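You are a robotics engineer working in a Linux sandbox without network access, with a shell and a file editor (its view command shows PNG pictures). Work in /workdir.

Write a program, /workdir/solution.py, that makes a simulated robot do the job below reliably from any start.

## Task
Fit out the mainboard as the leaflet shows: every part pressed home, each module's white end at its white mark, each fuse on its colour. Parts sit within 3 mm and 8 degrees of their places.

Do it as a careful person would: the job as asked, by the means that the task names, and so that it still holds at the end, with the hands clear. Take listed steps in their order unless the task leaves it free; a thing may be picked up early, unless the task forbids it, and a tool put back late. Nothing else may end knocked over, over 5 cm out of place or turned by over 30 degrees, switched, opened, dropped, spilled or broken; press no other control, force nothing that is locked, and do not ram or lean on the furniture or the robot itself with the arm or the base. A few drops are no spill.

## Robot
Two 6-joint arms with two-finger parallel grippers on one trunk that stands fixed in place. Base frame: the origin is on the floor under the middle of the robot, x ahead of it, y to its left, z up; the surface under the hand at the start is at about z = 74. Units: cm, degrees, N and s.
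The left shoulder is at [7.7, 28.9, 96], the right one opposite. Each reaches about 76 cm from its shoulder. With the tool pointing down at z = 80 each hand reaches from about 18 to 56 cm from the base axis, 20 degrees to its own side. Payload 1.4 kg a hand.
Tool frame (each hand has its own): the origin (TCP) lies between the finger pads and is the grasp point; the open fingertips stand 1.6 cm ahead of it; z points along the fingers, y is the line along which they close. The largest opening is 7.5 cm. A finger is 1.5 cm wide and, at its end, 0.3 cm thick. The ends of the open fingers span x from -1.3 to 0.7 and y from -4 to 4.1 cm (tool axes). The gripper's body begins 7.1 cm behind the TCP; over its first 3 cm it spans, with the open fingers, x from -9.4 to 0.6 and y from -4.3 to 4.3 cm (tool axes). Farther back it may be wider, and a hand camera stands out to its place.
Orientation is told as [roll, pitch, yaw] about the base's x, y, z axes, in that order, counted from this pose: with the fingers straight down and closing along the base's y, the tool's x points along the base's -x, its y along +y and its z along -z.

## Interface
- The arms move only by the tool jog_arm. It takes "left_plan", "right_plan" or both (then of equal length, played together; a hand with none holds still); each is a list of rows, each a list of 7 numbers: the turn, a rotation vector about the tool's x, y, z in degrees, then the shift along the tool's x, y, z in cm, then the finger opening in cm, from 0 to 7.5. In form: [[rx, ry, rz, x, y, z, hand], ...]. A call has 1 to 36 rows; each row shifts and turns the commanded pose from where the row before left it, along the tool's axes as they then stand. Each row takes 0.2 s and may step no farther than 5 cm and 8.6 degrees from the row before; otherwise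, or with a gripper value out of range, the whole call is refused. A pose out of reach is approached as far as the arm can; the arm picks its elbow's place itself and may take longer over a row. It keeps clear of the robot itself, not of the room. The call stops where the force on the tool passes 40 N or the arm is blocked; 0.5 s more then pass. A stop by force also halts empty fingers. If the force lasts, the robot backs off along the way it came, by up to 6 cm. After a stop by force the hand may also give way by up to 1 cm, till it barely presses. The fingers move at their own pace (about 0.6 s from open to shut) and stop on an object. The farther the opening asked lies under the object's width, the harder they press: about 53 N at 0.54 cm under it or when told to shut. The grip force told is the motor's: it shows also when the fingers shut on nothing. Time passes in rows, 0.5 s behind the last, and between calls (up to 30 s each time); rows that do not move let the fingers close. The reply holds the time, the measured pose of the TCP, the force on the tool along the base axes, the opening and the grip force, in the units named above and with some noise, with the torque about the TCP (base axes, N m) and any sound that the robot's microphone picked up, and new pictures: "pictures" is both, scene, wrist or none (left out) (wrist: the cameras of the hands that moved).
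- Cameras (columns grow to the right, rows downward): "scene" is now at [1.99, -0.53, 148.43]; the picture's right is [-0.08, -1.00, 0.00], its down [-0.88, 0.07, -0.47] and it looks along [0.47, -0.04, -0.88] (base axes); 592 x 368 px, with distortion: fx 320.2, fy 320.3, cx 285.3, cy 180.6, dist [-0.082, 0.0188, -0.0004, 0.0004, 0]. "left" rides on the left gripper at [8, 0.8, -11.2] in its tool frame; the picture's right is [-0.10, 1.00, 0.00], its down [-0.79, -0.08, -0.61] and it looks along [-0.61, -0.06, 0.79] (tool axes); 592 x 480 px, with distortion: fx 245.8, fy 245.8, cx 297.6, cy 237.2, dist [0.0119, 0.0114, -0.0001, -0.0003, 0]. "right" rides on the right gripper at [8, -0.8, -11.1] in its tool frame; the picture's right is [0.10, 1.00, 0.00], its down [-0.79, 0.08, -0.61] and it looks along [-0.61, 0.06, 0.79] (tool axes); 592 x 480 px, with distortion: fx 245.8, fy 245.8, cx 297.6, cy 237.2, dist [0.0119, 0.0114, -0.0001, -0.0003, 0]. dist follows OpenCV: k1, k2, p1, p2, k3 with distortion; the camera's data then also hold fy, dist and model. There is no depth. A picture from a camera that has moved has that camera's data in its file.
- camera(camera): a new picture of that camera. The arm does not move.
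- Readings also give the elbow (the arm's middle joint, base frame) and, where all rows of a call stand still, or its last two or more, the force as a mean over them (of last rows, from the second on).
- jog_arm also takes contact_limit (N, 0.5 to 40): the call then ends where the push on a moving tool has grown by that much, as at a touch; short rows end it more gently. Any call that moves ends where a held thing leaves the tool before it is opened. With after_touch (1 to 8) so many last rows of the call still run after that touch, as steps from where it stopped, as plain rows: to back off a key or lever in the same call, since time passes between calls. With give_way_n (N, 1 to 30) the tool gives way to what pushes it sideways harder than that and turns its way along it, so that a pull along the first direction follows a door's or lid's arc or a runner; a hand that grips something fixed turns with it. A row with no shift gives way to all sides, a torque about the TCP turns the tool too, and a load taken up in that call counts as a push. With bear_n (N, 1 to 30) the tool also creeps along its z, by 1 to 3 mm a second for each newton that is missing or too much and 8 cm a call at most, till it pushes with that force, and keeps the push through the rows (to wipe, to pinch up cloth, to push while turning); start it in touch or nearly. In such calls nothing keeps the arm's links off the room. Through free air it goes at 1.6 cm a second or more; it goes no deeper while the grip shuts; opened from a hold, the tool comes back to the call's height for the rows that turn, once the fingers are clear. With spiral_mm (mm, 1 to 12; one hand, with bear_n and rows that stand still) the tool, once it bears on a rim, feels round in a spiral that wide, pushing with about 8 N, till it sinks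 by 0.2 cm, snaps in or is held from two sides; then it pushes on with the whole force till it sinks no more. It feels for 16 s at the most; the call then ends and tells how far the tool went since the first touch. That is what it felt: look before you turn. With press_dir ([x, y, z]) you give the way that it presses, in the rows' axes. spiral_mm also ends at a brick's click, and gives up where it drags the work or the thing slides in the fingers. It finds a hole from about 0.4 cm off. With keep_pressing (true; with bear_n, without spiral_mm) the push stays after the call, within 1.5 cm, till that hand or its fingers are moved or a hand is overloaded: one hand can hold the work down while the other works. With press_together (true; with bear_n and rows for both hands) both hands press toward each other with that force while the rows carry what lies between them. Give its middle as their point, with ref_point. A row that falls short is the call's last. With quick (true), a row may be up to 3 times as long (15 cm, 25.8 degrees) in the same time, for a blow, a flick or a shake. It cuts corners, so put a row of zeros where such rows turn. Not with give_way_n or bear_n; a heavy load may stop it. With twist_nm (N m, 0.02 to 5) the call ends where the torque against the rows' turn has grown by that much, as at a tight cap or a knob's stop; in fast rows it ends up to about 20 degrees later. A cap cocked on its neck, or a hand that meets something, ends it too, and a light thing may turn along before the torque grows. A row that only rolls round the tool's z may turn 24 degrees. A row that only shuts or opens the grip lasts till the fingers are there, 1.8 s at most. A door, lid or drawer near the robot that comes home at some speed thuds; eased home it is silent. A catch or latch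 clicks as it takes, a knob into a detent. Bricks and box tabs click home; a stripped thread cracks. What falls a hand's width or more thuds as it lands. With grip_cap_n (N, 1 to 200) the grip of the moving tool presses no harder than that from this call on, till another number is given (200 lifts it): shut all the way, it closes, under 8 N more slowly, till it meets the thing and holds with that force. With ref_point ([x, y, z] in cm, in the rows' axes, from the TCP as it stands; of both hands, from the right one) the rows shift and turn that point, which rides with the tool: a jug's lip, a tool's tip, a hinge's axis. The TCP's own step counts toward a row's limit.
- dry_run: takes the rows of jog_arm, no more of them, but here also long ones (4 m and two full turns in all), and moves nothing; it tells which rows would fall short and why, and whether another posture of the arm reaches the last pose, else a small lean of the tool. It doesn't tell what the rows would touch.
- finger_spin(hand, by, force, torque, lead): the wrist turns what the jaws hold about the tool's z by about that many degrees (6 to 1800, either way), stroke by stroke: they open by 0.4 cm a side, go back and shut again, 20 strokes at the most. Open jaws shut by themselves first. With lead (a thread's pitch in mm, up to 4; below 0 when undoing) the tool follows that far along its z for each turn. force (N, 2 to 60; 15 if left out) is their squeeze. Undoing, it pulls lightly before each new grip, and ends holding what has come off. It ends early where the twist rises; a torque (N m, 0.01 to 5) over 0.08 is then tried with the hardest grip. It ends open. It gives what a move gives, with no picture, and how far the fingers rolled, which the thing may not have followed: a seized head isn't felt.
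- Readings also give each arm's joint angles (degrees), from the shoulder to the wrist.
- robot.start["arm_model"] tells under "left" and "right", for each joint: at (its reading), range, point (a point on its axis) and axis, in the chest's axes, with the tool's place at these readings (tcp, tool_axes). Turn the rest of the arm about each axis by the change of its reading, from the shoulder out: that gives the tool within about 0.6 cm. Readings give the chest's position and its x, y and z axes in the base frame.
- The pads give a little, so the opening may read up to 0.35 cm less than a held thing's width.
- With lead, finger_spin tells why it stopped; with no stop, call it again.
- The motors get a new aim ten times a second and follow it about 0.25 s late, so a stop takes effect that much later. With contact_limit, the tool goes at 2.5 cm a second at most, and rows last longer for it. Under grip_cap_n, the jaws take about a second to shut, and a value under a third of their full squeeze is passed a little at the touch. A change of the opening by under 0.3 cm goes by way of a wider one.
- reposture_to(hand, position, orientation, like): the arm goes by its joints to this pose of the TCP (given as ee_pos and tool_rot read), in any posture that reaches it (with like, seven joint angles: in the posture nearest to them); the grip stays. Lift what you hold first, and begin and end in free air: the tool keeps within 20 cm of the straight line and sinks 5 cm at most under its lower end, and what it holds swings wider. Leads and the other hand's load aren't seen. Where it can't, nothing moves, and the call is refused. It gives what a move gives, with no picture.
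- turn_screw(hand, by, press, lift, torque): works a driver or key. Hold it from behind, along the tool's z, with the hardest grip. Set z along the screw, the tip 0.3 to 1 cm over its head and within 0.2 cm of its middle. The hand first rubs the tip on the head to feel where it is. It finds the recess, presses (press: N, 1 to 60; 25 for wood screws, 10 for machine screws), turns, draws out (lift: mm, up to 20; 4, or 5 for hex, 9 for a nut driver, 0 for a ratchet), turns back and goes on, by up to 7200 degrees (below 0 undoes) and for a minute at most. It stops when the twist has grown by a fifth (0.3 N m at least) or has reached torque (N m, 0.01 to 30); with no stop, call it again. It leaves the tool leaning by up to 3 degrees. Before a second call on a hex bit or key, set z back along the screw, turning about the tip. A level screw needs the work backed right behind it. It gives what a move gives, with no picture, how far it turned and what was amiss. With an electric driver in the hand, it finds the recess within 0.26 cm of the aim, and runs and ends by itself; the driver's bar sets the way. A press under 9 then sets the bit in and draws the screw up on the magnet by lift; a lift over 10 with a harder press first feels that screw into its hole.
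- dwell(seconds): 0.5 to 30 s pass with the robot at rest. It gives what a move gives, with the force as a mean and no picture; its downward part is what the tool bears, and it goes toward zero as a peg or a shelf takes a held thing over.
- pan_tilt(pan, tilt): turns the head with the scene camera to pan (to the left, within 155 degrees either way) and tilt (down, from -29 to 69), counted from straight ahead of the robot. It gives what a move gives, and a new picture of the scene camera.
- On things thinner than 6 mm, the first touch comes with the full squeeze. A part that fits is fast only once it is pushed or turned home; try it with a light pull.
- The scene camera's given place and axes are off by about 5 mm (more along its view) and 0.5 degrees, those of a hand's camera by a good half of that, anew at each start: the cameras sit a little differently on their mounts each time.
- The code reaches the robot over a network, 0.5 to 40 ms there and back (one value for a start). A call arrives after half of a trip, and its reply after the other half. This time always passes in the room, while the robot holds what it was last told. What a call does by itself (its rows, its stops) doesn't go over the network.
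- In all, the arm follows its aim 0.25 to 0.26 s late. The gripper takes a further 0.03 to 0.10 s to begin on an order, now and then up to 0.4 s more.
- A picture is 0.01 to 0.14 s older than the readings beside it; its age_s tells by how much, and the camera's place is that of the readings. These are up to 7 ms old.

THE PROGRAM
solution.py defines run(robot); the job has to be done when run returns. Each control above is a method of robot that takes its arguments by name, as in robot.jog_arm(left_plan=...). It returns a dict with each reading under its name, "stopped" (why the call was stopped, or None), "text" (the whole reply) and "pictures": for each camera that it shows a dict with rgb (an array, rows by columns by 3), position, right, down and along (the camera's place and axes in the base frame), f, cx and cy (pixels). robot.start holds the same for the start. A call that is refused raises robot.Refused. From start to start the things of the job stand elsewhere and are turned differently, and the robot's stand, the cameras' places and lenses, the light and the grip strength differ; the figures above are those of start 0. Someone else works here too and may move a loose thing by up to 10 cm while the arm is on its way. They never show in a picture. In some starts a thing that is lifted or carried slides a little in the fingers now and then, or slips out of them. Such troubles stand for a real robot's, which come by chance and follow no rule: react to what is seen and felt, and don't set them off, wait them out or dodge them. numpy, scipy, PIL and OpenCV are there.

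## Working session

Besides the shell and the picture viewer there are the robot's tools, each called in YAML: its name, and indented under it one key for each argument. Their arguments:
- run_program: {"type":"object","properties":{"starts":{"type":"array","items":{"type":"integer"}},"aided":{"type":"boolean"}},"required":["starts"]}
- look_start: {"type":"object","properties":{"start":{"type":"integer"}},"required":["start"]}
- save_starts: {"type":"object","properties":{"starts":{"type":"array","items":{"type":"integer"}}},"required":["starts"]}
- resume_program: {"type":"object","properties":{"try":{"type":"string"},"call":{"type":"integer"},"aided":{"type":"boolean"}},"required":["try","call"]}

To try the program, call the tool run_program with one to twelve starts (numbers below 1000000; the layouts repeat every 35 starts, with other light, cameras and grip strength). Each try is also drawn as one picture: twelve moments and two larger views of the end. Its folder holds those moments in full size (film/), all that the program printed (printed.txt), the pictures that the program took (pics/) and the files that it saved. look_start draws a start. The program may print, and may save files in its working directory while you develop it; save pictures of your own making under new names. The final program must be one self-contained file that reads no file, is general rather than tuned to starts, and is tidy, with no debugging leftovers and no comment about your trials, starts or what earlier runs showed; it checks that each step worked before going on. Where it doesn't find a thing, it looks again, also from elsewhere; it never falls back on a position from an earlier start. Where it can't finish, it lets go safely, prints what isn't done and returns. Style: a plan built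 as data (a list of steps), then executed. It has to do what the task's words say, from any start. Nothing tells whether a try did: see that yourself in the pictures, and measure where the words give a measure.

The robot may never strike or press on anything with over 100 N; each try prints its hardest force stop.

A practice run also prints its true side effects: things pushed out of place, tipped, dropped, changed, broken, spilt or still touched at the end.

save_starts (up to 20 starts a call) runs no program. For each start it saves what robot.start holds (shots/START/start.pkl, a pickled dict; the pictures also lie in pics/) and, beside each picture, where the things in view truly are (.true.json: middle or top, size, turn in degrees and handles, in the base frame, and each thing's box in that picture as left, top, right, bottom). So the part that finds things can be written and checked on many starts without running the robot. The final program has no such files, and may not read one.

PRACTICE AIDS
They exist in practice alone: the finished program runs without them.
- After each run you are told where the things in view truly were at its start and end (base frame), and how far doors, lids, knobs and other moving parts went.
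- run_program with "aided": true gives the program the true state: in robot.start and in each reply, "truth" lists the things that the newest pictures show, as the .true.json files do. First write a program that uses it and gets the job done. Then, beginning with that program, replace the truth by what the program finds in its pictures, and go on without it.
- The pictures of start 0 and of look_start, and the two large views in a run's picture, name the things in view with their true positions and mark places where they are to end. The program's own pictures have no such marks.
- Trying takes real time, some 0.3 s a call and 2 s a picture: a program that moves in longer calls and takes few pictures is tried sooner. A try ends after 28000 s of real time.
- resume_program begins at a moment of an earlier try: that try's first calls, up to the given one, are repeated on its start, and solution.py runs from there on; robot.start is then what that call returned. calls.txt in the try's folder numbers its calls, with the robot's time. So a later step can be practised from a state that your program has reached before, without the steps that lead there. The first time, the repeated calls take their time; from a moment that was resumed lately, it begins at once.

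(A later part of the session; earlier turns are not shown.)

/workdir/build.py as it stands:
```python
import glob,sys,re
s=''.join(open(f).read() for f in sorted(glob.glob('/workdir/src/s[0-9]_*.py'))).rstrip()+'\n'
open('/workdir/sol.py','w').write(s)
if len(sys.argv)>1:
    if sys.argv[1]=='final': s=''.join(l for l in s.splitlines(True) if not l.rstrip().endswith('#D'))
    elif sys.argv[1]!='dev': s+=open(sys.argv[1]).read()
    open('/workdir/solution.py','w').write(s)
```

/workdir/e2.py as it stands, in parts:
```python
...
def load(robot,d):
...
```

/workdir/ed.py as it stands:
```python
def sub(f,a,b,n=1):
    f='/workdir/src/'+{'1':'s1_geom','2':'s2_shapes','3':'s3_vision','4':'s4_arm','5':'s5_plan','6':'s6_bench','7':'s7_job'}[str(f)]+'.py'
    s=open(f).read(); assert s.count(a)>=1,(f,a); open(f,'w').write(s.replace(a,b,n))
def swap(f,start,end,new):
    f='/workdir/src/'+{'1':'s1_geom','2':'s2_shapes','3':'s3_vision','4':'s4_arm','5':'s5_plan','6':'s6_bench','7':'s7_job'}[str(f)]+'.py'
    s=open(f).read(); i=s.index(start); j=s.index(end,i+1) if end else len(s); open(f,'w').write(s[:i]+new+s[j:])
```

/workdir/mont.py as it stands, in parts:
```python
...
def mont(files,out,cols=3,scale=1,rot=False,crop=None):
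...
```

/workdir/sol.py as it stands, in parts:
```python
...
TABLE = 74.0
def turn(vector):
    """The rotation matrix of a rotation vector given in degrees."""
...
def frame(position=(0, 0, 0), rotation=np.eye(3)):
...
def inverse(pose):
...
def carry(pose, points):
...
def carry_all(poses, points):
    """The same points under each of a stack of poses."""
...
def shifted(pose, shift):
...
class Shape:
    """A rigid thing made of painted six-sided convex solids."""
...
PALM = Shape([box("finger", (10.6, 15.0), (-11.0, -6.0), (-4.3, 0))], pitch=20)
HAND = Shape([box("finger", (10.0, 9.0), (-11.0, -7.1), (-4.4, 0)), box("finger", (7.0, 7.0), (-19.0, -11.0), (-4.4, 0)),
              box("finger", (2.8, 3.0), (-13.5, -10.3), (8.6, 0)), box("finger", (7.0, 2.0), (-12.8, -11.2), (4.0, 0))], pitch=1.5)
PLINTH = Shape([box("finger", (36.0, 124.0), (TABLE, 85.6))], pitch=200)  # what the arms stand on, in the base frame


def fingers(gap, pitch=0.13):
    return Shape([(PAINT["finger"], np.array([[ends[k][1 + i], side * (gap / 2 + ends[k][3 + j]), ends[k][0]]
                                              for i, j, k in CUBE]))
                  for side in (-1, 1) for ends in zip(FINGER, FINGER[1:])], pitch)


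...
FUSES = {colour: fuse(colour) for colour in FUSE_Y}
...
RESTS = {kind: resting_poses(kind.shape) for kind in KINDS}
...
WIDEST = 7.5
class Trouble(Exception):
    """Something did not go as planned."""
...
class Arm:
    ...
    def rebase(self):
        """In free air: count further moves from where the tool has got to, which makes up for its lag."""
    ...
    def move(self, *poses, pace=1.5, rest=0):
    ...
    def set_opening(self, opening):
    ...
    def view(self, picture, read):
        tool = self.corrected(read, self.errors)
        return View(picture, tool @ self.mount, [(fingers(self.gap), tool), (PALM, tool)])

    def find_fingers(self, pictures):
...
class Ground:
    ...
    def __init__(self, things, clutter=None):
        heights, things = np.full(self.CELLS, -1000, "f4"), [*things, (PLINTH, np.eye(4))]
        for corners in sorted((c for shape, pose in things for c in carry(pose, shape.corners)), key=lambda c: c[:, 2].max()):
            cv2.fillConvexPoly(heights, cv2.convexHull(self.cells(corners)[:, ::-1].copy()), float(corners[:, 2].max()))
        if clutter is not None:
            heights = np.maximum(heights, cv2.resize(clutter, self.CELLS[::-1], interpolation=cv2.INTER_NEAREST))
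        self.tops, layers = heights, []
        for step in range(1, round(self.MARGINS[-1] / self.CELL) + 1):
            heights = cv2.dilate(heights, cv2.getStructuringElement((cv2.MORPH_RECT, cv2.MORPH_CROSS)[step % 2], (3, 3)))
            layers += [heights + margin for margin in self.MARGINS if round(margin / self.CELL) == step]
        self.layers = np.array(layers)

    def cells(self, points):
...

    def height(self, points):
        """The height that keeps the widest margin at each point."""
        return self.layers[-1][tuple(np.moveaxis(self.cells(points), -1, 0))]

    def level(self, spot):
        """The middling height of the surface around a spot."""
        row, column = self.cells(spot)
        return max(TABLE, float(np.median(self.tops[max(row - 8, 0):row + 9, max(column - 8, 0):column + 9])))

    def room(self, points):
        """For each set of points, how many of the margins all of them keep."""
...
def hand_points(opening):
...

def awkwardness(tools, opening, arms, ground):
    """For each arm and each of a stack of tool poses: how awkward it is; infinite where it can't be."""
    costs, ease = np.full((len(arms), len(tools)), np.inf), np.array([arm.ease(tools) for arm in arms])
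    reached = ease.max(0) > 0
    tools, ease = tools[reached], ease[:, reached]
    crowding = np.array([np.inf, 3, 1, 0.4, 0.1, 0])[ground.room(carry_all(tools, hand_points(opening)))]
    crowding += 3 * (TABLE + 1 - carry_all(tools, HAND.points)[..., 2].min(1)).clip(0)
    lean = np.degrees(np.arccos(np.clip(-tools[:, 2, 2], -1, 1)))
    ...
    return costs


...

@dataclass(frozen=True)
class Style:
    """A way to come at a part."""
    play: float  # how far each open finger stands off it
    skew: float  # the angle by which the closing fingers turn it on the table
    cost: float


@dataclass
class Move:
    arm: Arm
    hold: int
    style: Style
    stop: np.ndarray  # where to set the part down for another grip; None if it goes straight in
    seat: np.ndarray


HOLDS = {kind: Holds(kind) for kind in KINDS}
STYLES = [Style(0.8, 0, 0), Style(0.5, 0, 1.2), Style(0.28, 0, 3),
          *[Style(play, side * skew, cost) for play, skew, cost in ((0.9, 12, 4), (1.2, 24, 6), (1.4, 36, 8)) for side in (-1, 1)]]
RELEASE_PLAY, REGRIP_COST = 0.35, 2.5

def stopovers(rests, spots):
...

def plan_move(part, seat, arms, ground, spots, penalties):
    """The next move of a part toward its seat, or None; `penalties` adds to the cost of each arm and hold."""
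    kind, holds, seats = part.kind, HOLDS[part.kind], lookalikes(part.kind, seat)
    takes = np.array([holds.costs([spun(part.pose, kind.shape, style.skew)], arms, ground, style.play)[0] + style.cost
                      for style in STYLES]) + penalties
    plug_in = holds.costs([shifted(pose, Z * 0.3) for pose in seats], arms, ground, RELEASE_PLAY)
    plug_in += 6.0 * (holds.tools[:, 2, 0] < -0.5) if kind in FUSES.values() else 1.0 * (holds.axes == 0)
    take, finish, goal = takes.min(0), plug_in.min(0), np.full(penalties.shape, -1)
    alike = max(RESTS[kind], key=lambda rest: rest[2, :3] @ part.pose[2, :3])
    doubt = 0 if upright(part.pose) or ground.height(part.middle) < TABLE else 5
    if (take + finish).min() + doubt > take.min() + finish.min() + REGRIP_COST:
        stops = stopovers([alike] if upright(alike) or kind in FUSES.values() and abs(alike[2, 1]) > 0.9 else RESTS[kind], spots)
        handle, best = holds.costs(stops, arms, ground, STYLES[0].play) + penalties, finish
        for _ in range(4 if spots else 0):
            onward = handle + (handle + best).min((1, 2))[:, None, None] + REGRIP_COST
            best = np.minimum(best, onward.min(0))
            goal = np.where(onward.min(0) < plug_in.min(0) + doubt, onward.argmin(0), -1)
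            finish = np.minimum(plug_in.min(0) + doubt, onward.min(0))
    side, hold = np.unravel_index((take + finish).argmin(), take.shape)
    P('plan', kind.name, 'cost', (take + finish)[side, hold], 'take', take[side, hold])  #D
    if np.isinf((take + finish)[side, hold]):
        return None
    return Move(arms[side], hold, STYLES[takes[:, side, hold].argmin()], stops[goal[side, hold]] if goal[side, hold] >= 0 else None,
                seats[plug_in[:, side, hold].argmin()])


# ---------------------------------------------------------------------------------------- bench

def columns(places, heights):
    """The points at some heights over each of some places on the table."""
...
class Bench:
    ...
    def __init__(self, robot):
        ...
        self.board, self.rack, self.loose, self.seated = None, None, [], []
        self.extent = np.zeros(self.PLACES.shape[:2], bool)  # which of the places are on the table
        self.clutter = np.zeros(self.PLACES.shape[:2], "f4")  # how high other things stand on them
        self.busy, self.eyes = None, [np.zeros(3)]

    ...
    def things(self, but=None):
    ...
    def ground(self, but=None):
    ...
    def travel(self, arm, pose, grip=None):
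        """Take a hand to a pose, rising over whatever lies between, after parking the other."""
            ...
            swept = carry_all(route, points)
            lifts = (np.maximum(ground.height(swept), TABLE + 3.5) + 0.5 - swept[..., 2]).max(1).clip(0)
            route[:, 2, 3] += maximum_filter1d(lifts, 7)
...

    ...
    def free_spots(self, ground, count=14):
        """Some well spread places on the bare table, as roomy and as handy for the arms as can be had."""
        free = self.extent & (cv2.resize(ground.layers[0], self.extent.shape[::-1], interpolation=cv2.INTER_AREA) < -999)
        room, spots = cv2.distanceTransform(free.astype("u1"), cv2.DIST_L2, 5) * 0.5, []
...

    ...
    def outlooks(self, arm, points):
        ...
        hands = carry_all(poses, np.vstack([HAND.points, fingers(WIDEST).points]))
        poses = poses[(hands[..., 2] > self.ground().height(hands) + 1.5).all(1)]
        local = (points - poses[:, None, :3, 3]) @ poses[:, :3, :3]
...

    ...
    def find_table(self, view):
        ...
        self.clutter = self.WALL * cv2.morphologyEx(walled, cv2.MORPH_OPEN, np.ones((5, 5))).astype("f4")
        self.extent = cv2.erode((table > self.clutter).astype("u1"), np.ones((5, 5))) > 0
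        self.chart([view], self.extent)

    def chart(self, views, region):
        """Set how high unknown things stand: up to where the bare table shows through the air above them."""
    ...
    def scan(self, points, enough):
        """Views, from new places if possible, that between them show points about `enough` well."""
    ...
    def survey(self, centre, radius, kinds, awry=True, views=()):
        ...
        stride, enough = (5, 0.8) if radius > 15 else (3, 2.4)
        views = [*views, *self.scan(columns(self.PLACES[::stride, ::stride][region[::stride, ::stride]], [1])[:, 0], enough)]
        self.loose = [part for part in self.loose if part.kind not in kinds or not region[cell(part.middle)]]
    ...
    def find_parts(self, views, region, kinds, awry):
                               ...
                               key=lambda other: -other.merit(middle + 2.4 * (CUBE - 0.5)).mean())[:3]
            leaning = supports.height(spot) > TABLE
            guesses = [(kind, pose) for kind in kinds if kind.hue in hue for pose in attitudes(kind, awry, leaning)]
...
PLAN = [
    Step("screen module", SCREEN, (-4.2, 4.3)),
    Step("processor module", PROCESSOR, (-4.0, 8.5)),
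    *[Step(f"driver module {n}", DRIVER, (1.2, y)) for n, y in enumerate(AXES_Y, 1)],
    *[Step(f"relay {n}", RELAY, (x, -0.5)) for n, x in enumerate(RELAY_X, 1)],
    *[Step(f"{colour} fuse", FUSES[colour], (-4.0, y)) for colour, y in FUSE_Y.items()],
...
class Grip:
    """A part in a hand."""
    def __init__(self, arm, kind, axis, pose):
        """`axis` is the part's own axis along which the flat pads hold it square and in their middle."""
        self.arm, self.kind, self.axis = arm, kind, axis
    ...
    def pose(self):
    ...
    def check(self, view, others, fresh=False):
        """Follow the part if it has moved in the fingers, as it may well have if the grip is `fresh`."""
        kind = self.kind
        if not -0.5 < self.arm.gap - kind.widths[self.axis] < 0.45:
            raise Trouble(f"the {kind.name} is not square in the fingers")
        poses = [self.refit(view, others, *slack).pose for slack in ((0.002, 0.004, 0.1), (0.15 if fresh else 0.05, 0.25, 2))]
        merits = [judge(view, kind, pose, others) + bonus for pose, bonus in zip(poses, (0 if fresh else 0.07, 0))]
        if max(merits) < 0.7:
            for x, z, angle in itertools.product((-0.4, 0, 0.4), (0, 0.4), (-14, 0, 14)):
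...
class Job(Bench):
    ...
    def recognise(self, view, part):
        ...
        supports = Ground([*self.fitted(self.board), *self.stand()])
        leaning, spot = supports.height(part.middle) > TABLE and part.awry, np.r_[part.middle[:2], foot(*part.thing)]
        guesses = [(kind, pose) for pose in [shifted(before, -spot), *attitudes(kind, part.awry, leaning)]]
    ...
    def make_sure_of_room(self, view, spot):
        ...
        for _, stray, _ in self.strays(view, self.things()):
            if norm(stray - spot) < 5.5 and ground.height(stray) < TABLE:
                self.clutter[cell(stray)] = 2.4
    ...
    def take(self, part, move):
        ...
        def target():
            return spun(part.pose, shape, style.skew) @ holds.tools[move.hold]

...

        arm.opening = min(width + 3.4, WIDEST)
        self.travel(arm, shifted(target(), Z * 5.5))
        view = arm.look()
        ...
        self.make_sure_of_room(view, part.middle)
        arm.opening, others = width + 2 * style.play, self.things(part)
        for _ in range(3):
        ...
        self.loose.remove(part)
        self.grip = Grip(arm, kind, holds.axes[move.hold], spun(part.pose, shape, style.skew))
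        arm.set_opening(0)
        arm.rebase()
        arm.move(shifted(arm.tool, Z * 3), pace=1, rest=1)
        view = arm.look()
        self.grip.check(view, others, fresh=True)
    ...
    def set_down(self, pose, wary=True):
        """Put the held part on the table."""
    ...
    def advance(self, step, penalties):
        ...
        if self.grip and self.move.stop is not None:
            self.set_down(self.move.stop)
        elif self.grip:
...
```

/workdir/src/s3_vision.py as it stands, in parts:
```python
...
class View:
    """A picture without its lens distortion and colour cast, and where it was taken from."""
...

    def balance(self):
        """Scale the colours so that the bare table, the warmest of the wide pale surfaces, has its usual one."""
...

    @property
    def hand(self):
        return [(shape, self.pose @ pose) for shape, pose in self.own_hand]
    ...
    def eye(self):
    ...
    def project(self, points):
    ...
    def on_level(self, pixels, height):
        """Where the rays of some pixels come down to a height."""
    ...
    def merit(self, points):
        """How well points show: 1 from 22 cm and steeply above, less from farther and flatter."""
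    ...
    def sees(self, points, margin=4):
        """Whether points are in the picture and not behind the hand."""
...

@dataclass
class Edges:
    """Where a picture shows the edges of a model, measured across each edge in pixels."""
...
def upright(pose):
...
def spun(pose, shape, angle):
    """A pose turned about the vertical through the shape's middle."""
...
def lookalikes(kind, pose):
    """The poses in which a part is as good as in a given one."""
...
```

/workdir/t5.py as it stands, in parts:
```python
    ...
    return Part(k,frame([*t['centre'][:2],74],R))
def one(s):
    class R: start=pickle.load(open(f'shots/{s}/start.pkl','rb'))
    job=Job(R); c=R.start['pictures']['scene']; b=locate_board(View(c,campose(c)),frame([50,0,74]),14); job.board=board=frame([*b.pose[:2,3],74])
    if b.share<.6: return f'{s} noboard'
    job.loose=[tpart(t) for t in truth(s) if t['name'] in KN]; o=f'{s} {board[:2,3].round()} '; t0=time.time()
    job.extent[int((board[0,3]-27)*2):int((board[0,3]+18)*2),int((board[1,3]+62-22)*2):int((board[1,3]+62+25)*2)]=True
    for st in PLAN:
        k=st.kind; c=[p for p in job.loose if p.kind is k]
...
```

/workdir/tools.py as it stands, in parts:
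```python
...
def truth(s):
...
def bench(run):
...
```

View /workdir/v/a.png

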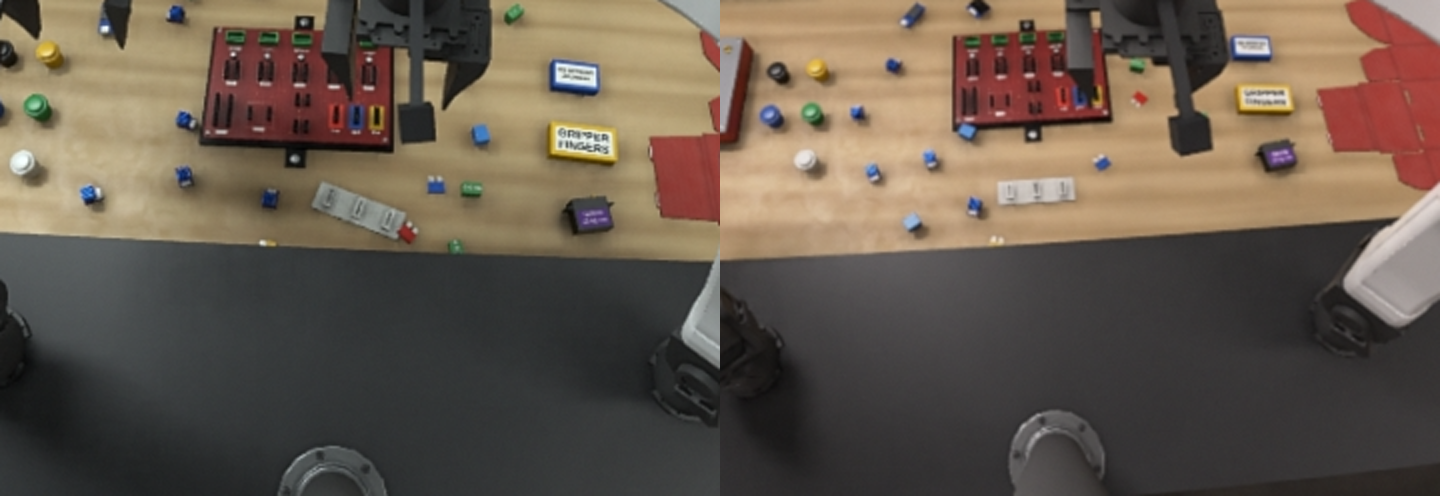

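```bash
cd /workdir; sed -n '/^def run/,$p' runs/022_start0/solution.py; python3 - <<'EOF'
import pickle
d=pickle.load(open('runs/022_start0/dry.pkl','rb')); print(type(d),len(d)); 
for x in list(d.items() if isinstance(d,dict) else d)[:40:4]: print(str(x)[:420])
EOF
ls runs/024_start22/film runs/024_start22/pics | head -60
```

```text
def run(robot):
    robot=Rec(Fake(robot)); job=load(robot,'010_start0'); D=[]; rng=np.random.default_rng(0)
    arm=job.arms[1]; job.travel(arm,frame((32,-15,97),pointing(45,0)))
    L=arm.linkage; q0=L.solve(arm.aim); n=0
    while n<420:
        p=frame((rng.uniform(15,34),rng.uniform(-42,18),75.6),pointing(rng.uniform(-180,180),rng.choice([0,0,rng.uniform(-48,42)])))
        q=L.solve(p)
        if np.minimum(q-L.limits[:,0],L.limits[:,1]-q).min()<4 or q[2]<25 or carry(p,HAND.points)[:,0].min()<4 or carry(p,HAND.points)[:,0].min()>24: continue
        q1=L.solve(shifted(p,Z*18))
        if np.minimum(q1-L.limits[:,0],L.limits[:,1]-q1).min()<2: continue
        path=[arm.aim]+[L.chain(q0+s*(q1-q0))[2] for s in np.linspace(0,1,7)[1:]]+[p]
        rows=[[*map(float,turn_of(s)),*map(float,s[:3,3]),3.0] for s in (inverse(a)@b for a,b in zip(path,path[1:]))]
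        r=robot.dry_run(right_plan=rows); D.append((p,r['text'])); n+=1
    pickle.dump(D,open('dry.pkl','wb'))
<class 'list'> 420
(array([[-0.98733763, -0.15863294,  0.        , 17.5668336 ],
       [-0.15863294,  0.98733763,  0.        ,  1.28930041],
       [ 0.        ,  0.        , -1.        , 75.6       ],
       [ 0.        ,  0.        ,  0.        ,  1.        ]]), "right hand would fall short: row 7 (row 7: the arm would meet the robot's body; short by 8.8 cm and 0.0 degrees; no clear posture reaches the last pose from here; it does w
(array([[ -0.87165386,   0.30698835,  -0.38207028,  21.38622415],
       [  0.28116408,   0.95171327,   0.12324208, -32.98323199],
       [  0.40145524,   0.        ,  -0.91587864,  75.6       ],
       [  0.        ,   0.        ,   0.        ,   1.        ]]), 'every row is in reach')
(array([[-0.75923994,  0.35198838, -0.54741109, 20.05647517],
       [ 0.28551537,  0.93600437,  0.20585624, -9.66393554],
       [ 0.58483817,  0.        , -0.81114999, 75.6       ],
       [ 0.        ,  0.        ,  0.        ,  1.        ]]), 'every row is in reach')
(array([[ -0.66152938,   0.74991925,   0.        ,  30.76627572],
       [  0.74991925,   0.66152938,   0.        , -41.40272635],
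       [  0.        ,   0.        ,  -1.        ,  75.6       ],
       [  0.        ,   0.        ,   0.        ,   1.        ]]), 'every row is in reach')
(array([[ -0.9866632 ,  -0.16277509,   0.        ,  25.98838238],
       [ -0.16277509,   0.9866632 ,   0.        , -30.35221363],
       [  0.        ,   0.        ,  -1.        ,  75.6       ],
       [  0.        ,   0.        ,   0.        ,   1.        ]]), 'every row is in reach')
(array([[-0.79836647, -0.60217188,  0.        , 24.14394943],
       [-0.60217188,  0.79836647,  0.        ,  6.81204385],
       [ 0.        ,  0.        , -1.        , 75.6       ],
       [ 0.        ,  0.        ,  0.        ,  1.        ]]), 'every row is in reach')
(array([[-0.90741617, -0.42023314,  0.        , 15.7641462 ],
       [-0.42023314,  0.90741617,  0.        ,  0.68920945],
       [ 0.        ,  0.        , -1.        , 75.6       ],
       [ 0.        ,  0.        ,  0.        ,  1.        ]]), "right hand would fall short: row 7 (row 7: the arm would meet the robot's body; short by 12.3 cm and 0.0 degrees; no clear posture reaches the last pose from here)")
(array([[-0.54503937,  0.83841045,  0.        , 28.60243909],
       [ 0.83841045,  0.54503937,  0.        , 12.06648561],
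       [ 0.        ,  0.        , -1.        , 75.6       ],
       [ 0.        ,  0.        ,  0.        ,  1.        ]]), 'every row is in reach')
(array([[ 0.37503017, -0.89717692, -0.23329369, 28.13415811],
       [-0.76180721, -0.44167134,  0.47389472, 12.77844636],
       [-0.52820654,  0.        , -0.84911592, 75.6       ],
       [ 0.        ,  0.        ,  0.        ,  1.        ]]), 'every row is in reach')
(array([[-0.10732285, -0.99422422,  0.        , 28.18570632],
       [-0.99422422,  0.10732285,  0.        , -6.87122485],
       [ 0.        ,  0.        , -1.        , 75.6       ],
       [ 0.        ,  0.        ,  0.        ,  1.        ]]), 'every row is in reach')
runs/024_start22/film:
00_0s.png
01_9s.png
02_18s.png
03_29s.png
04_43s.png
05_62s.png
06_70s.png
07_83s.png
08_95s.png
09_114s.png
10_120s.png
11_131s.png

runs/024_start22/pics:
000_left.json
000_left.png
000_right.json
000_right.png
000_scene.json
000_scene.png
004_scene.json
004_scene.png
006_left.json
006_left.png
009_left.json
009_left.png
012_left.json
012_left.png
015_left.json
015_left.png
017_left.json
017_left.png
020_left.json
020_left.png
023_left.json
023_left.png
027_right.json
027_right.png
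030_right.json
030_right.png
033_right.json
033_right.png
036_right.json
036_right.png
039_right.json
039_right.png
042_right.json
042_right.png
045_right.json
045_right.png
048_right.json
048_right.png
050_right.json
050_right.png
053_right.json
053_right.png
055_right.json
055_right.png
058_right.json
```

```bash
cd /workdir; cat > t7.py <<'EOF'
from tools import *
D=pickle.load(open('runs/022_start0/dry.pkl','rb'))
rows=[]
for p,t in D:
    pts=carry(p,hand_points(3)); ok='in reach' in t; body="robot's body" in t
    if ok or body: rows.append((ok,pts[pts[:,2]<84][:,0].min(),pts[pts[:,2]<79][:,0].min(),p[0,3]))
r=np.array(rows); 
for lo in np.arange(14,21,.5):
    m=(r[:,1]>=lo)&(r[:,1]<lo+.5); print(lo,int(r[m,0].sum()),int(m.sum()),end=' | ')
print(); print(np.sort(r[r[:,0]==1][:,2])[:12])
job,views,more=bench('024_start22'); t=[t for t in truth(22) if t['name']=='yellow fuse'][0]; p=np.array(t['centre'])
vs=sorted([v for v in views[1:]+more if v.sees(p,30)],key=lambda v:-v.merit(p)); print([(v.eye.round(),round(float(v.merit(p)),2)) for v in vs])
ims=[]
for v in vs[:4]:
    im=np.clip(v.rgb,0,255).astype('u1')[:,:,::-1].copy()
    for x,z,c in((18,74,(0,0,255)),(18,85.6,(0,255,0)),(16,74,(255,0,255)),(16,80,(255,255,0))):
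        q,d=v.project([(x,y,z) for y in np.arange(-20,30,1.)])
        for u in q[d>2]: cv2.circle(im,tuple(int(a) for a in u),1,c,-1)
    ims.append(im[::-1,::-1].copy())
mont(ims,'v/a.png',2)
EOF
python3 t7.py | cut -c1-600
```

```text
14.0 0 9 | 14.5 0 9 | 15.0 0 8 | 15.5 0 11 | 16.0 4 22 | 16.5 2 16 | 17.0 6 18 | 17.5 8 13 | 18.0 13 13 | 18.5 7 7 | 19.0 6 6 | 19.5 16 17 | 20.0 17 19 | 20.5 15 15 | 
[16.89 16.99 17.27 17.66 17.91 18.02 18.06 18.12 18.14 18.23 18.26 18.31]
[(array([ 19.,   3., 102.]), 0.61), (array([ 15.,  19., 101.]), 0.57), (array([ 15.,  12., 105.]), 0.51), (array([ 21., -13.,  98.]), 0.47), (array([37., 28., 98.]), 0.24), (array([ 44., -13.,  94.]), 0.02)]
```

View /workdir/v/a.png

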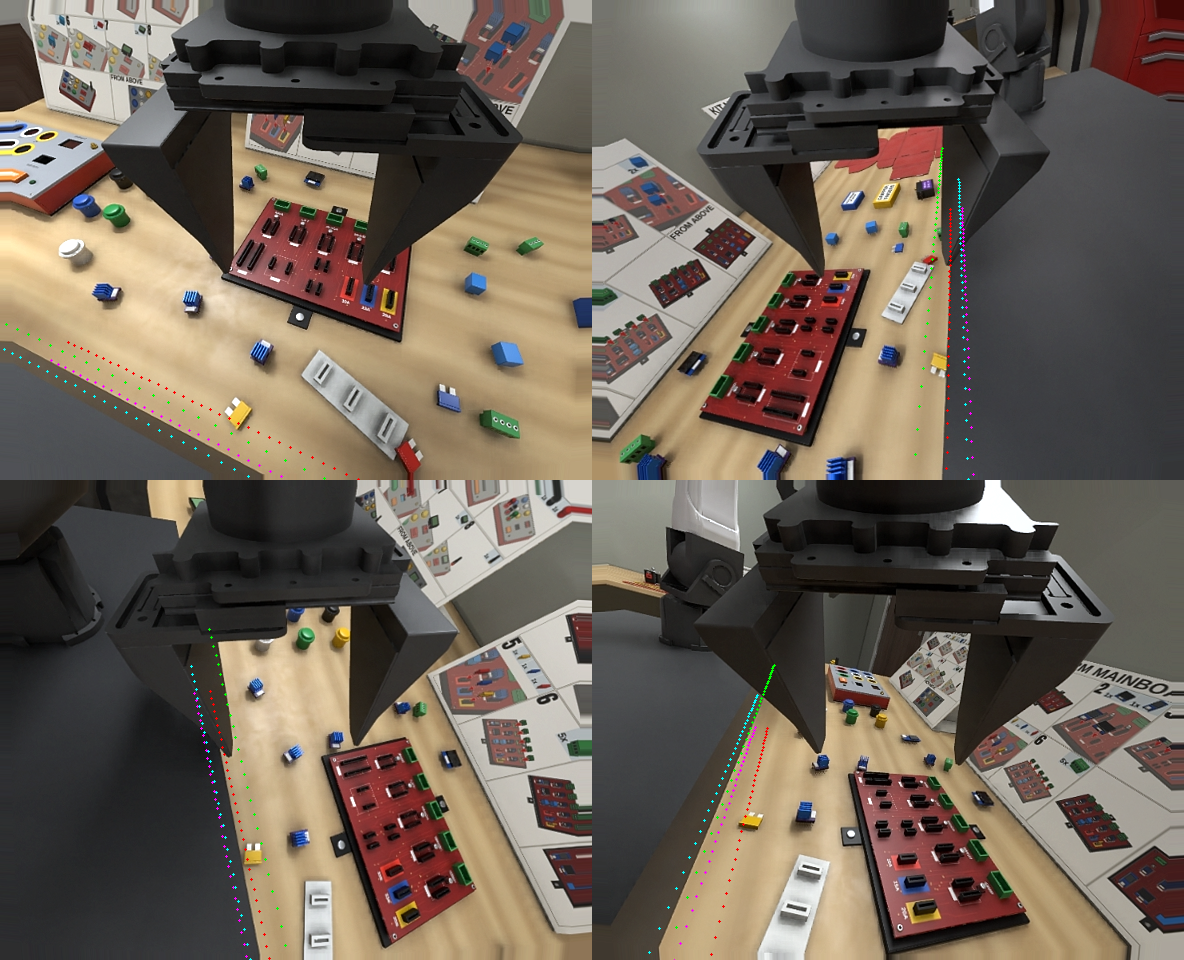

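```bash
cd /workdir; cat > e.py <<'EOF'
from ed import *
swap(2,"PLINTH = Shape(","\n\n\ndef fingers",'''SHELF_EDGE, SHELF_Z = 16.8, (81.5, 85.0)  # the robot's own platform, which juts out over the table''')
sub(3,'''    def balance(self):''','''    def hide_shelf(self):
        pixels = np.moveaxis(np.indices(self.size), 0, -1)
        for height in SHELF_Z:
            self.covered |= self.on_level(pixels, min(height, self.eye[2] - 0.1))[..., 0].T < SHELF_EDGE + 0.3

    def balance(self):''')
sub(4,'''        return View(picture, tool @ self.mount, [(fingers(self.gap), tool), (PALM, tool)])
''','''        view = View(picture, tool @ self.mount, [(fingers(self.gap), tool), (PALM, tool)])
        view.hide_shelf()
        return view
''')
sub(5,'''heights, things = np.full(self.CELLS, -1000, "f4"), [*things, (PLINTH, np.eye(4))]''','''heights = np.full(self.CELLS, -1000, "f4")''')
swap(5,"    def height(self","    def level(",'''    def close_to(self, spot):
        """Whether anything stands within the widest margin of a spot."""
        return self.layers[-1][tuple(self.cells(spot))] > TABLE

    def floor(self, points):
        """The height over each point at which the hand can pass freely."""
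        least = np.where(points[..., 0] < SHELF_EDGE + 2.8, SHELF_Z[1] + 2.2, TABLE + 3.5)
        return np.maximum(self.layers[-1][tuple(np.moveaxis(self.cells(points), -1, 0))], least)

''')
sub(5,'''def awkwardness(''','''def above(tool, height):
    """A tool pose raised by some height and drawn out from under the shelf."""
    points = carry(shifted(tool, Z * height), hand_points(4))
    return shifted(tool, Z * height + X * max(0, SHELF_EDGE + 4 - points[points[:, 2] < SHELF_Z[1] + 3, 0].min(initial=99)))


def awkwardness(''')
swap(5,"    crowding = np.array([np.inf","    lean = ",'''    points = carry_all(tools, hand_points(opening))
    shelf = np.hypot((points[..., 0] - SHELF_EDGE).clip(0), points[..., 2] - points[..., 2].clip(*SHELF_Z)).min(1)
    crowding = np.array([np.inf, 3, 1, 0.4, 0.1, 0])[ground.room(points)] + np.where(shelf > 1.3, 3 * (3.3 - shelf).clip(0), np.inf)
    crowding += 3 * (TABLE + 1 - carry_all(tools, HAND.points)[..., 2].min(1)).clip(0)
''')
swap(5,"@dataclass(frozen=True)\nclass Style","@dataclass\nclass Move",'''@dataclass(frozen=True)
class Style:
    """A way to come at a part.  A skew grip is by its corners, and good only for moving it elsewhere."""
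    play: float  # how far each open finger stands off it
    skew: float
    cost: float

    def aim(self, part):
        """The pose for which the hold is taken."""
        pivot = carry(part.pose, part.kind.grip)
        return frame(pivot, turn(Z * self.skew)) @ frame(-pivot) @ part.pose

    def clearance(self, kind):
        return self.play + 0.5 * abs(np.sin(np.radians(self.skew))) * (kind.shape.high - kind.shape.low).max()


''')
swap(5,"STYLES = [","RELEASE_PLAY,",'''STYLES = [Style(0.8, 0, 0), Style(0.5, 0, 1.2), Style(0.28, 0, 3),
          *[Style(0.5, side * skew, 2 + skew / 12) for skew in (12, 25, 40, 55) for side in (-1, 1)]]
''')
swap(5,"def plan_move(",None,'''def plan_move(part, seat, arms, ground, spots, penalties):
    """The next move of a part toward its seat, or None; `penalties` adds to the cost of each arm and hold."""
    kind, holds, seats = part.kind, HOLDS[part.kind], lookalikes(part.kind, seat)
    takes = np.array([holds.costs([style.aim(part)], arms, ground, style.clearance(kind))[0] + style.cost + penalties
                      for style in STYLES])
    plug_in = holds.costs([shifted(pose, Z * 0.3) for pose in seats], arms, ground, RELEASE_PLAY)
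    plug_in += 6.0 * (holds.tools[:, 2, 0] < -0.5) if kind in FUSES.values() else 1.0 * (holds.axes == 0)
    finish, doubt = plug_in.min(0), 5 * (not upright(part.pose) and ground.close_to(part.middle))
    direct = takes + finish + np.reshape([np.inf if style.skew else doubt for style in STYLES], (-1, 1, 1))
    by_stop = np.full_like(direct, np.inf)
    if spots and direct.min() > takes.min() + finish.min() + REGRIP_COST:
        alike = max(RESTS[kind], key=lambda rest: rest[2, :3] @ part.pose[2, :3])
        stops = stopovers([alike] if upright(alike) or kind in FUSES.values() and abs(alike[2, 1]) > 0.9 else RESTS[kind], spots)
        handle = holds.costs(stops, arms, ground, STYLES[0].play) + penalties
        for _ in range(4):
            onward = handle + (handle + finish).min((1, 2))[:, None, None] + REGRIP_COST
            finish = np.minimum(finish, onward.min(0))
        by_stop = takes + onward.min(0)
    costs = np.minimum(direct, by_stop)
    style, side, hold = best = np.unravel_index(costs.argmin(), costs.shape)
    P('plan', kind.name, 'cost', costs[best], 'take', takes[best])  #D
    if np.isinf(costs[best]):
        return None
    stop = stops[onward[:, side, hold].argmin()] if by_stop[best] < direct[best] else None
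    return Move(arms[side], hold, STYLES[style], stop, seats[plug_in[:, side, hold].argmin()])


''')
sub(6,"lifts = (np.maximum(ground.height(swept), TABLE + 3.5) + 0.5 - swept[..., 2])","lifts = (ground.floor(swept) + 0.5 - swept[..., 2])")
sub(6,"self.ground().height(hands) + 1.5","self.ground().floor(hands) + 1.5")
sub(6,"leaning = supports.height(spot) > TABLE","leaning = supports.close_to(spot)")
sub(7,"supports.height(part.middle) > TABLE and part.awry","part.awry and supports.close_to(part.middle)")
sub(7,"ground.height(stray) < TABLE","not ground.close_to(stray)")
sub(6,'''        self.extent = cv2.erode((table > self.clutter).astype("u1"), np.ones((5, 5))) > 0
''','''        self.extent = cv2.dilate(table, np.ones((13, 13))) > cv2.dilate(self.clutter, np.ones((5, 5)))
        self.inland = cv2.erode(table, np.ones((5, 5))) > 0
''')
sub(6,"        self.chart([view], self.extent)","        self.chart([view], self.extent & self.inland)")
sub(6,'''        self.extent = np.zeros(self.PLACES.shape[:2], bool)  # which of the places are on the table
''','''        self.extent = self.inland = np.zeros(self.PLACES.shape[:2], bool)  # the places that may be, and surely are, on the table
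''')
sub(6,"free = self.extent & (cv2","free = self.inland & (cv2")
sub(6,"self.scan(columns(self.PLACES[::stride, ::stride][region[::stride, ::stride]], [1])[:, 0], enough)","self.scan(columns(self.PLACES[::stride, ::stride][region[::stride, ::stride]], [1])[:, 0], enough)")
sub(7,"return spun(part.pose, shape, style.skew) @ holds.tools[move.hold]","return style.aim(part) @ holds.tools[move.hold]")
sub(7,'''        arm.opening = min(width + 3.4, WIDEST)
        self.travel(arm, shifted(target(), Z * 5.5))''','''        arm.opening = min(width + 2 * style.clearance(kind) + 1.8, WIDEST)
        self.travel(arm, above(target(), 5.5))''')
sub(7,"arm.opening, others = width + 2 * style.play, self.things(part)","arm.opening, others = min(width + 2 * style.clearance(kind), WIDEST), self.things(part)")
sub(7,'''        self.grip = Grip(arm, kind, holds.axes[move.hold], spun(part.pose, shape, style.skew))
        arm.set_opening(0)
        arm.rebase()
        arm.move(shifted(arm.tool, Z * 3), pace=1, rest=1)
''','''        self.grip = Grip(arm, kind, None if style.skew else holds.axes[move.hold], part.pose)
        arm.set_opening(0)
        arm.rebase()
        arm.move(shifted(arm.tool, Z * 2), above(arm.tool, 3), pace=1, rest=1)
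''')
sub(7,"arm.move(shifted(arm.tool, Z * 3), pace=1, rest=1)\n        if self.grip and","arm.move(shifted(arm.tool, Z * 2), above(arm.tool, 3), pace=1, rest=1)\n        if self.grip and")
swap(7,'''        """`axis` is the part's own axis''',"    @property\n    def pose",'''        """`axis` is the part's own axis along which the flat pads hold it square and in their middle, if any."""
        self.arm, self.kind, self.axis, self.held = arm, kind, axis, inverse(arm.tool) @ pose
        way = Y if axis is None else self.held[:3, axis] * np.sign(self.held[1, axis])
        pivot = carry(self.held, kind.grip)
        self.held = frame(pivot * [1, 0, 1], turn(np.degrees(np.cross(way, Y)))) @ frame(-pivot) @ self.held

''')
sub(7,'''        kind = self.kind
        if not -0.5 <''','''        kind = self.kind
        if self.arm.gap < 0.25:
            raise Trouble(f"the {kind.name} is not in the hand")
        if self.axis is None:
            return
        if not -0.5 <''')
sub(7,'''            self.set_down(self.move.stop)''','''            self.set_down(self.move.stop @ inverse(self.move.style.aim(part)) @ part.pose)''')
s=open('t5.py').read()
s=s.replace("    for st in PLAN:","    job.inland=job.extent&(job.PLACES[...,0]>20)\n    for st in PLAN:").replace("if b.share<.6: return f'{s} noboard'","if b.share<.6: job.board=board=frame([*BP[s],74])").replace("def one(s):","BP={}\ndef one(s):")
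open('t5.py','w').write(s)
EOF
python3 e.py; python3 build.py dev; time python3 t5.py 22 32 15 18 20 25 | cut -c1-250
```

```text
22 [38.  6.] s:Ly-12 p:Lx0 d:LyLy0 d:Lx12 d:Ly6 d:Ly6 d:Ly-6 r:Ry0 r:Ry0 r:Lx(0.5,-55)Lx-48 b:Lx(0.5,0)Lx-48 y:Lx(0.5,-55)Lx-48 t:Lx30 t:Ry-24 t:Lx-6 t:Ry-6 16s
32 [43.  0.] s:Ly-18 p:Lx12 d:Ly6 d:Ly0 d:Ly-6 d:Lx-12 d:Lx-18 r:Ly6 r:Ry-12 r:RxRx-48 b:RxRx42 y:LxRx42 t:Ry-30 t:Ry-24 t:Ry-18 t:Ry-12 18s
15 [43.  1.] s:Ly0 p:Lx0 d:Lx12 d:Ly0 d:Lx0 d:Ly-12 d:Ly-18 r:Ry0 r:Ly-6 r:Lx(0.5,40)Lx-48 b:RxRx42 y:LxRx42 t:Lx0 t:Ly-42 t:Rx-18 t:Ry-12 17s
18 [43.  6.] s:Ly0 p:Lx-6 d:Ly0 d:Ly0 d:Ly0 d:Lx-6 d:Lx-12 r:Ry-6 r:Ry-6 r:LxLx-48 b:RxRx-48 y:Rx-48 t:Lx12 t:Ly-18 t:Ly-12 t:Ry-18 14s
20 [49.  6.] s:Ly(0.5,-25)Ly0 p:Ly0 d:Lx0 d:Ly-6 d:Lx-6 d:Lx-18 d:Lx-24 r:Ry-18 r:Ry-12 r:Lx-48 b:LxLx-48 y:Rx42 t:Ly-12 t:Lx-18 t:Ly-30 t:Lx-30 16s
25 [60. -4.] s:Ly(0.5,12)Ly-30 p:LxLx18 d:Ly-36 d:Ly-36 d:Ly-48 d:LyRy-30 d:LxRy-30 r:Ry-24 r:Ry-18 r:Rx42 b:Rx42 y:Rx42 t:Ly-42 t:Ry-48 t:RxRy-42 t:Ry-42 18s
real	0m55.970s
user	1m37.715s
sys	0m5.194s
```

run_program:
  starts: [0,2,3,22]
  aided: true

```text
start 0: the program ran to its end; ended at 409 s after 142 calls; force stops 0; side effects: none; picture: runs/025_start0/film.png
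truly, at the start (base frame, cm): processor module middle [52.2, 13.4, 74.7], turned -124.0 degrees; screen module middle [61.5, -5.0, 74.7], turned -133.0 degrees; driver module middle [30.0, 5.6, 75.1], turned -116.0 degrees; driver module middle [32.9, -0.3, 75.1], turned 141.0 degrees; driver module middle [54.1, 5.0, 75.1], turned 29.0 degrees; driver module middle [40.1, 15.0, 75.1], turned 148.0 degrees; driver module middle [59.5, 5.5, 75.1], turned -15.0 degrees; blue relay middle [48.8, -29.7, 75.1], turned 111.0 degrees; blue relay middle [42.5, -31.6, 75.1], turned -102.0 degrees; red fuse middle [24.9, 2.3, 74.2], turned 3.0 degrees; blue fuse middle [35.6, -13.5, 74.2], turned -106.0 degrees; yellow fuse middle [27.3, -1.5, 74.2], turned -25.0 degrees; terminal plug middle [30.4, 9.5, 75.0], turned -19.0 degrees; terminal plug middle [27.1, -28.2, 75.0], turned -34.0 degrees; terminal plug middle [34.9, -18.4, 75.0], turned 13.0 degrees; terminal plug middle [60.0, -16.2, 75.0], turned 12.0 degrees
truly, at the end (base frame, cm): processor module middle [52.2, 13.4, 74.7], turned -124.0 degrees; screen module middle [35.7, -3.6, 74.9], turned -108.0 degrees; driver module middle [30.0, 5.6, 75.1], turned -116.0 degrees; driver module middle [32.9, -0.3, 75.1], turned 141.0 degrees; driver module middle [54.1, 5.0, 75.1], turned 29.0 degrees; driver module middle [40.1, 15.0, 75.1], turned 148.0 degrees; driver module middle [59.5, 5.5, 75.1], turned -15.0 degrees; blue relay middle [48.8, -29.7, 75.1], turned 111.0 degrees; blue relay middle [42.5, -31.6, 75.1], turned -102.0 degrees; red fuse middle [24.9, 2.3, 74.2], turned 3.0 degrees; blue fuse middle [35.6, -13.5, 74.2], turned -106.0 degrees; yellow fuse middle [27.3, -1.5, 74.2], turned -25.0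 degrees; terminal plug middle [30.4, 9.5, 75.0], turned -19.0 degrees; terminal plug middle [27.1, -28.2, 75.0], turned -34.0 degrees; terminal plug middle [34.9, -18.4, 75.0], turned 13.0 degrees; terminal plug middle [60.0, -16.2, 75.0], turned 12.0 degrees
screen module: the right hand fell short
screen module: the right hand fell short
screen module: the right hand fell short
screen module: the right hand fell short
screen module: the right hand fell short
screen module: the right hand fell short
screen module: the right hand fell short
screen module: the right hand fell short
screen module: the right hand fell short
screen module: stopped in row 5 (left hand): the arm was blocked; the commanded pose is now the measured one
screen module: the left hand fell short
giving up on the screen module
Not done: screen module, processor module, driver module 1, driver module 2, driver module 3, driver module 4, driver module 5, relay 1, relay 2, red fuse, blue fuse, yellow fuse, terminal plug 1, terminal plug 2, terminal plug 3, terminal plug 4, terminal plug 5

start 2: the program ran to its end; ended at 298 s after 96 calls; force stops 0; side effects: none; picture: runs/025_start2/film.png
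truly, at the start (base frame, cm): processor module middle [54.9, 25.4, 74.7], turned 24.0 degrees; screen module middle [60.1, 23.1, 74.7], turned -166.0 degrees; driver module middle [31.7, 6.9, 75.1], turned -7.0 degrees; driver module middle [30.5, 26.4, 75.1], turned -104.0 degrees; driver module middle [49.3, 24.1, 75.1], turned 56.0 degrees; driver module middle [39.3, 27.7, 75.1], turned -111.0 degrees; driver module middle [41.8, 20.4, 75.1], turned 2.0 degrees; blue relay middle [37.3, -5.3, 75.1], turned 68.0 degrees; blue relay middle [60.8, -11.0, 75.1], turned 120.0 degrees; red fuse middle [27.1, 5.1, 74.2], turned 139.0 degrees; blue fuse middle [26.5, -8.1, 74.2], turned 68.0 degrees; yellow fuse middle [30.7, 18.4, 74.6], turned -109.0 degrees; terminal plug middle [52.9, -6.5, 75.0], turned -29.0 degrees; terminal plug middle [31.9, -2.4, 75.0], turned -103.0 degrees; terminal plug middle [60.2, -0.5, 75.0], turned -125.0 degrees; terminal plug middle [34.3, -11.6, 75.0], turned -117.0 degrees
truly, at the end (base frame, cm): processor module middle [54.9, 25.4, 74.7], turned 24.0 degrees; screen module middle [60.1, 23.1, 74.7], turned -166.0 degrees; driver module middle [31.7, 6.9, 75.1], turned -7.0 degrees; driver module middle [30.5, 26.4, 75.1], turned -104.0 degrees; driver module middle [49.3, 24.1, 75.1], turned 56.0 degrees; driver module middle [39.3, 27.7, 75.1], turned -111.0 degrees; driver module middle [41.8, 20.4, 75.1], turned 2.0 degrees; blue relay middle [37.3, -5.3, 75.1], turned 68.0 degrees; blue relay middle [60.8, -11.0, 75.1], turned 120.0 degrees; red fuse middle [27.1, 5.1, 74.2], turned 139.0 degrees; blue fuse middle [26.5, -8.1, 74.2], turned 68.0 degrees; yellow fuse middle [30.7, 18.4, 74.6], turned -109.0 degrees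; terminal plug middle [52.9, -6.5, 75.0], turned -29.0 degrees; terminal plug middle [31.9, -2.4, 75.0], turned -103.0 degrees; terminal plug middle [60.2, -0.5, 75.0], turned -125.0 degrees; terminal plug middle [34.3, -11.6, 75.0], turned -117.0 degrees
screen module: the left hand fell short
screen module: the left hand fell short
screen module: the left hand fell short
screen module: the left hand fell short
screen module: the left hand fell short
screen module: the left hand fell short
screen module: the left hand fell short
screen module: the left hand fell short
screen module: the left hand fell short
screen module: the left hand fell short
screen module: the left hand fell short
screen module: the left hand fell short
screen module: the left hand fell short
giving up on the screen module
Not done: screen module, processor module, driver module 1, driver module 2, driver module 3, driver module 4, driver module 5, relay 1, relay 2, red fuse, blue fuse, yellow fuse, terminal plug 1, terminal plug 2, terminal plug 3, terminal plug 4, terminal plug 5

start 3: the program ran to its end; ended at 1674 s after 824 calls; force stops 0; side effects: none; picture: runs/025_start3/film.png
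truly, at the start (base frame, cm): processor module middle [54.4, 24.1, 74.7], turned -64.0 degrees; screen module middle [65.2, 6.6, 74.7], turned -58.0 degrees; driver module middle [40.3, 16.9, 75.1], turned -70.0 degrees; driver module middle [33.2, 20.7, 75.1], turned 128.0 degrees; driver module middle [56.4, 19.6, 75.1], turned 104.0 degrees; driver module middle [41.5, 11.6, 75.1], turned 179.0 degrees; driver module middle [41.8, 20.5, 75.1], turned -100.0 degrees; blue relay middle [36.0, 12.6, 75.1], turned 178.0 degrees; blue relay middle [63.0, -4.6, 75.1], turned -147.0 degrees; red fuse middle [31.1, 0.9, 74.2], turned -82.0 degrees; blue fuse middle [30.7, -14.3, 74.2], turned -98.0 degrees; yellow fuse middle [31.4, 10.4, 74.2], turned 61.0 degrees; terminal plug middle [68.2, -15.6, 75.0], turned -122.0 degrees; terminal plug middle [34.9, -9.2, 75.0], turned -10.0 degrees; terminal plug middle [36.2, -14.9, 75.0], turned 6.0 degrees; terminal plug middle [62.6, -12.6, 75.0], turned -17.0 degrees
truly, at the end (base frame, cm): processor module middle [49.0, 9.0, 76.3], turned -90.0 degrees; screen module middle [48.8, 4.8, 76.5], turned -90.0 degrees; driver module middle [54.2, -3.5, 76.8], turned -90.0 degrees; driver module middle [54.2, 0.5, 76.7], turned -90.0 degrees; driver module middle [54.2, 8.5, 76.7], turned -90.0 degrees; driver module middle [54.3, -7.0, 76.5], turned -90.0 degrees; driver module middle [54.2, 4.5, 76.7], turned -90.0 degrees; blue relay middle [50.7, 0.0, 76.8], turned 90.0 degrees; blue relay middle [47.4, 0.0, 76.8], turned -90.0 degrees; red fuse middle [49.0, -3.9, 76.6], turned 90.0 degrees; yellow fuse middle [48.8, -8.5, 76.9], turned 90.0 degrees; terminal plug middle [58.5, 8.5, 76.6], turned 90.0 degrees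; terminal plug middle [34.9, -9.2, 75.0], turned -10.0 degrees; terminal plug middle [40.2, 8.7, 75.0], turned -169.0 degrees; terminal plug middle [44.9, 17.7, 75.0], turned -28.0 degrees; terminal plug middle [38.8, -10.8, 75.0], turned 61.0 degrees
screen module: the screen module is no longer where it was
screen module: the left hand fell short
screen module: the left hand fell short
screen module: the left hand fell short
screen module: the screen module is no longer where it was
screen module: the left hand fell short
screen module: the screen module sits too badly in the fingers
driver module 3: the driver module is not square in the fingers
blue fuse: something new lies in the way
terminal plug 2: the right hand fell short
terminal plug 2: the right hand fell short
terminal plug 2: stopped in row 5 (left hand): the arm was blocked (hand on something outside); the commanded pose is now the measured one
terminal plug 2: the left hand fell short
terminal plug 2: stopped in row 5 (left hand): the arm was blocked (hand on something outside); the commanded pose is now the measured one
terminal plug 2: stopped in row 5 (left hand): the arm was blocked; the commanded pose is now the measured one
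terminal plug 2: the left hand fell short
terminal plug 2: stopped in row 6 (right hand): the arm was blocked (hand on something outside); the commanded pose is now the measured one
terminal plug 2: the right hand fell short
terminal plug 2: the right hand fell short
terminal plug 2: stopped in row 6 (right hand): the arm was blocked (hand on something outside); the commanded pose is now the measured one
giving up on the terminal plug 2
Not done: terminal plug 2, terminal plug 3, terminal plug 4, terminal plug 5

start 22: the program ran to its end; ended at 176 s after 66 calls; force stops 0; side effects: none; picture: runs/025_start22/film.png
truly, at the start (base frame, cm): processor module middle [46.2, 29.9, 74.7], turned -87.0 degrees; screen module middle [52.4, 11.3, 74.7], turned -96.0 degrees; driver module middle [24.0, 7.9, 75.1], turned 84.0 degrees; driver module middle [23.5, 27.6, 75.1], turned 23.0 degrees; driver module middle [32.7, 18.2, 75.1], turned -15.0 degrees; driver module middle [26.0, 17.6, 75.1], turned -71.0 degrees; driver module middle [46.9, 21.4, 75.1], turned 173.0 degrees; blue relay middle [39.9, -12.9, 75.1], turned 176.0 degrees; blue relay middle [32.4, -15.3, 75.1], turned -168.0 degrees; red fuse middle [21.1, -7.2, 74.4], turned 89.0 degrees; blue fuse middle [26.7, -10.3, 74.2], turned -178.0 degrees; yellow fuse middle [18.6, 7.9, 74.2], turned -106.0 degrees; terminal plug middle [19.0, -12.2, 75.0], turned -166.0 degrees; terminal plug middle [48.8, -20.2, 75.0], turned -48.0 degrees; terminal plug middle [25.9, -14.0, 75.0], turned 88.0 degrees; terminal plug middle [46.2, -13.4, 75.0], turned -107.0 degrees
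truly, at the end (base frame, cm): processor module middle [46.2, 29.9, 74.7], turned -87.0 degrees; screen module middle [52.4, 11.3, 74.7], turned -96.0 degrees; driver module middle [24.0, 7.9, 75.1], turned 84.0 degrees; driver module middle [23.5, 27.6, 75.1], turned 23.0 degrees; driver module middle [32.7, 18.2, 75.1], turned -15.0 degrees; driver module middle [26.0, 17.6, 75.1], turned -71.0 degrees; driver module middle [46.9, 21.4, 75.1], turned 173.0 degrees; blue relay middle [39.9, -12.9, 75.1], turned 176.0 degrees; blue relay middle [32.4, -15.3, 75.1], turned -168.0 degrees; red fuse middle [21.1, -7.2, 74.4], turned 89.0 degrees; blue fuse middle [26.7, -10.3, 74.2], turned -178.0 degrees; yellow fuse middle [18.6, 7.9, 74.2], turned -106.0 degrees; terminal plug middle [19.0, -12.2, 75.0], turned -166.0 degrees; terminal plug middle [48.8, -20.2, 75.0], turned -48.0 degrees; terminal plug middle [25.9, -14.0, 75.0], turned 88.0 degrees; terminal plug middle [46.2, -13.4, 75.0], turned -107.0 degrees
screen module: the left hand fell short
screen module: the left hand fell short
screen module: the left hand fell short
screen module: the left hand fell short
screen module: the left hand fell short
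screen module: the left hand fell short
screen module: the left hand fell short
screen module: the left hand fell short
screen module: the left hand fell short
screen module: the left hand fell short
screen module: the left hand fell short
screen module: the left hand fell short
screen module: the left hand fell short
screen module: the left hand fell short
screen module: the left hand fell short
screen module: the left hand fell short
giving up on the screen module
Not done: screen module, processor module, driver module 1, driver module 2, driver module 3, driver module 4, driver module 5, relay 1, relay 2, red fuse, blue fuse, yellow fuse, terminal plug 1, terminal plug 2, terminal plug 3, terminal plug 4, terminal plug 5
```

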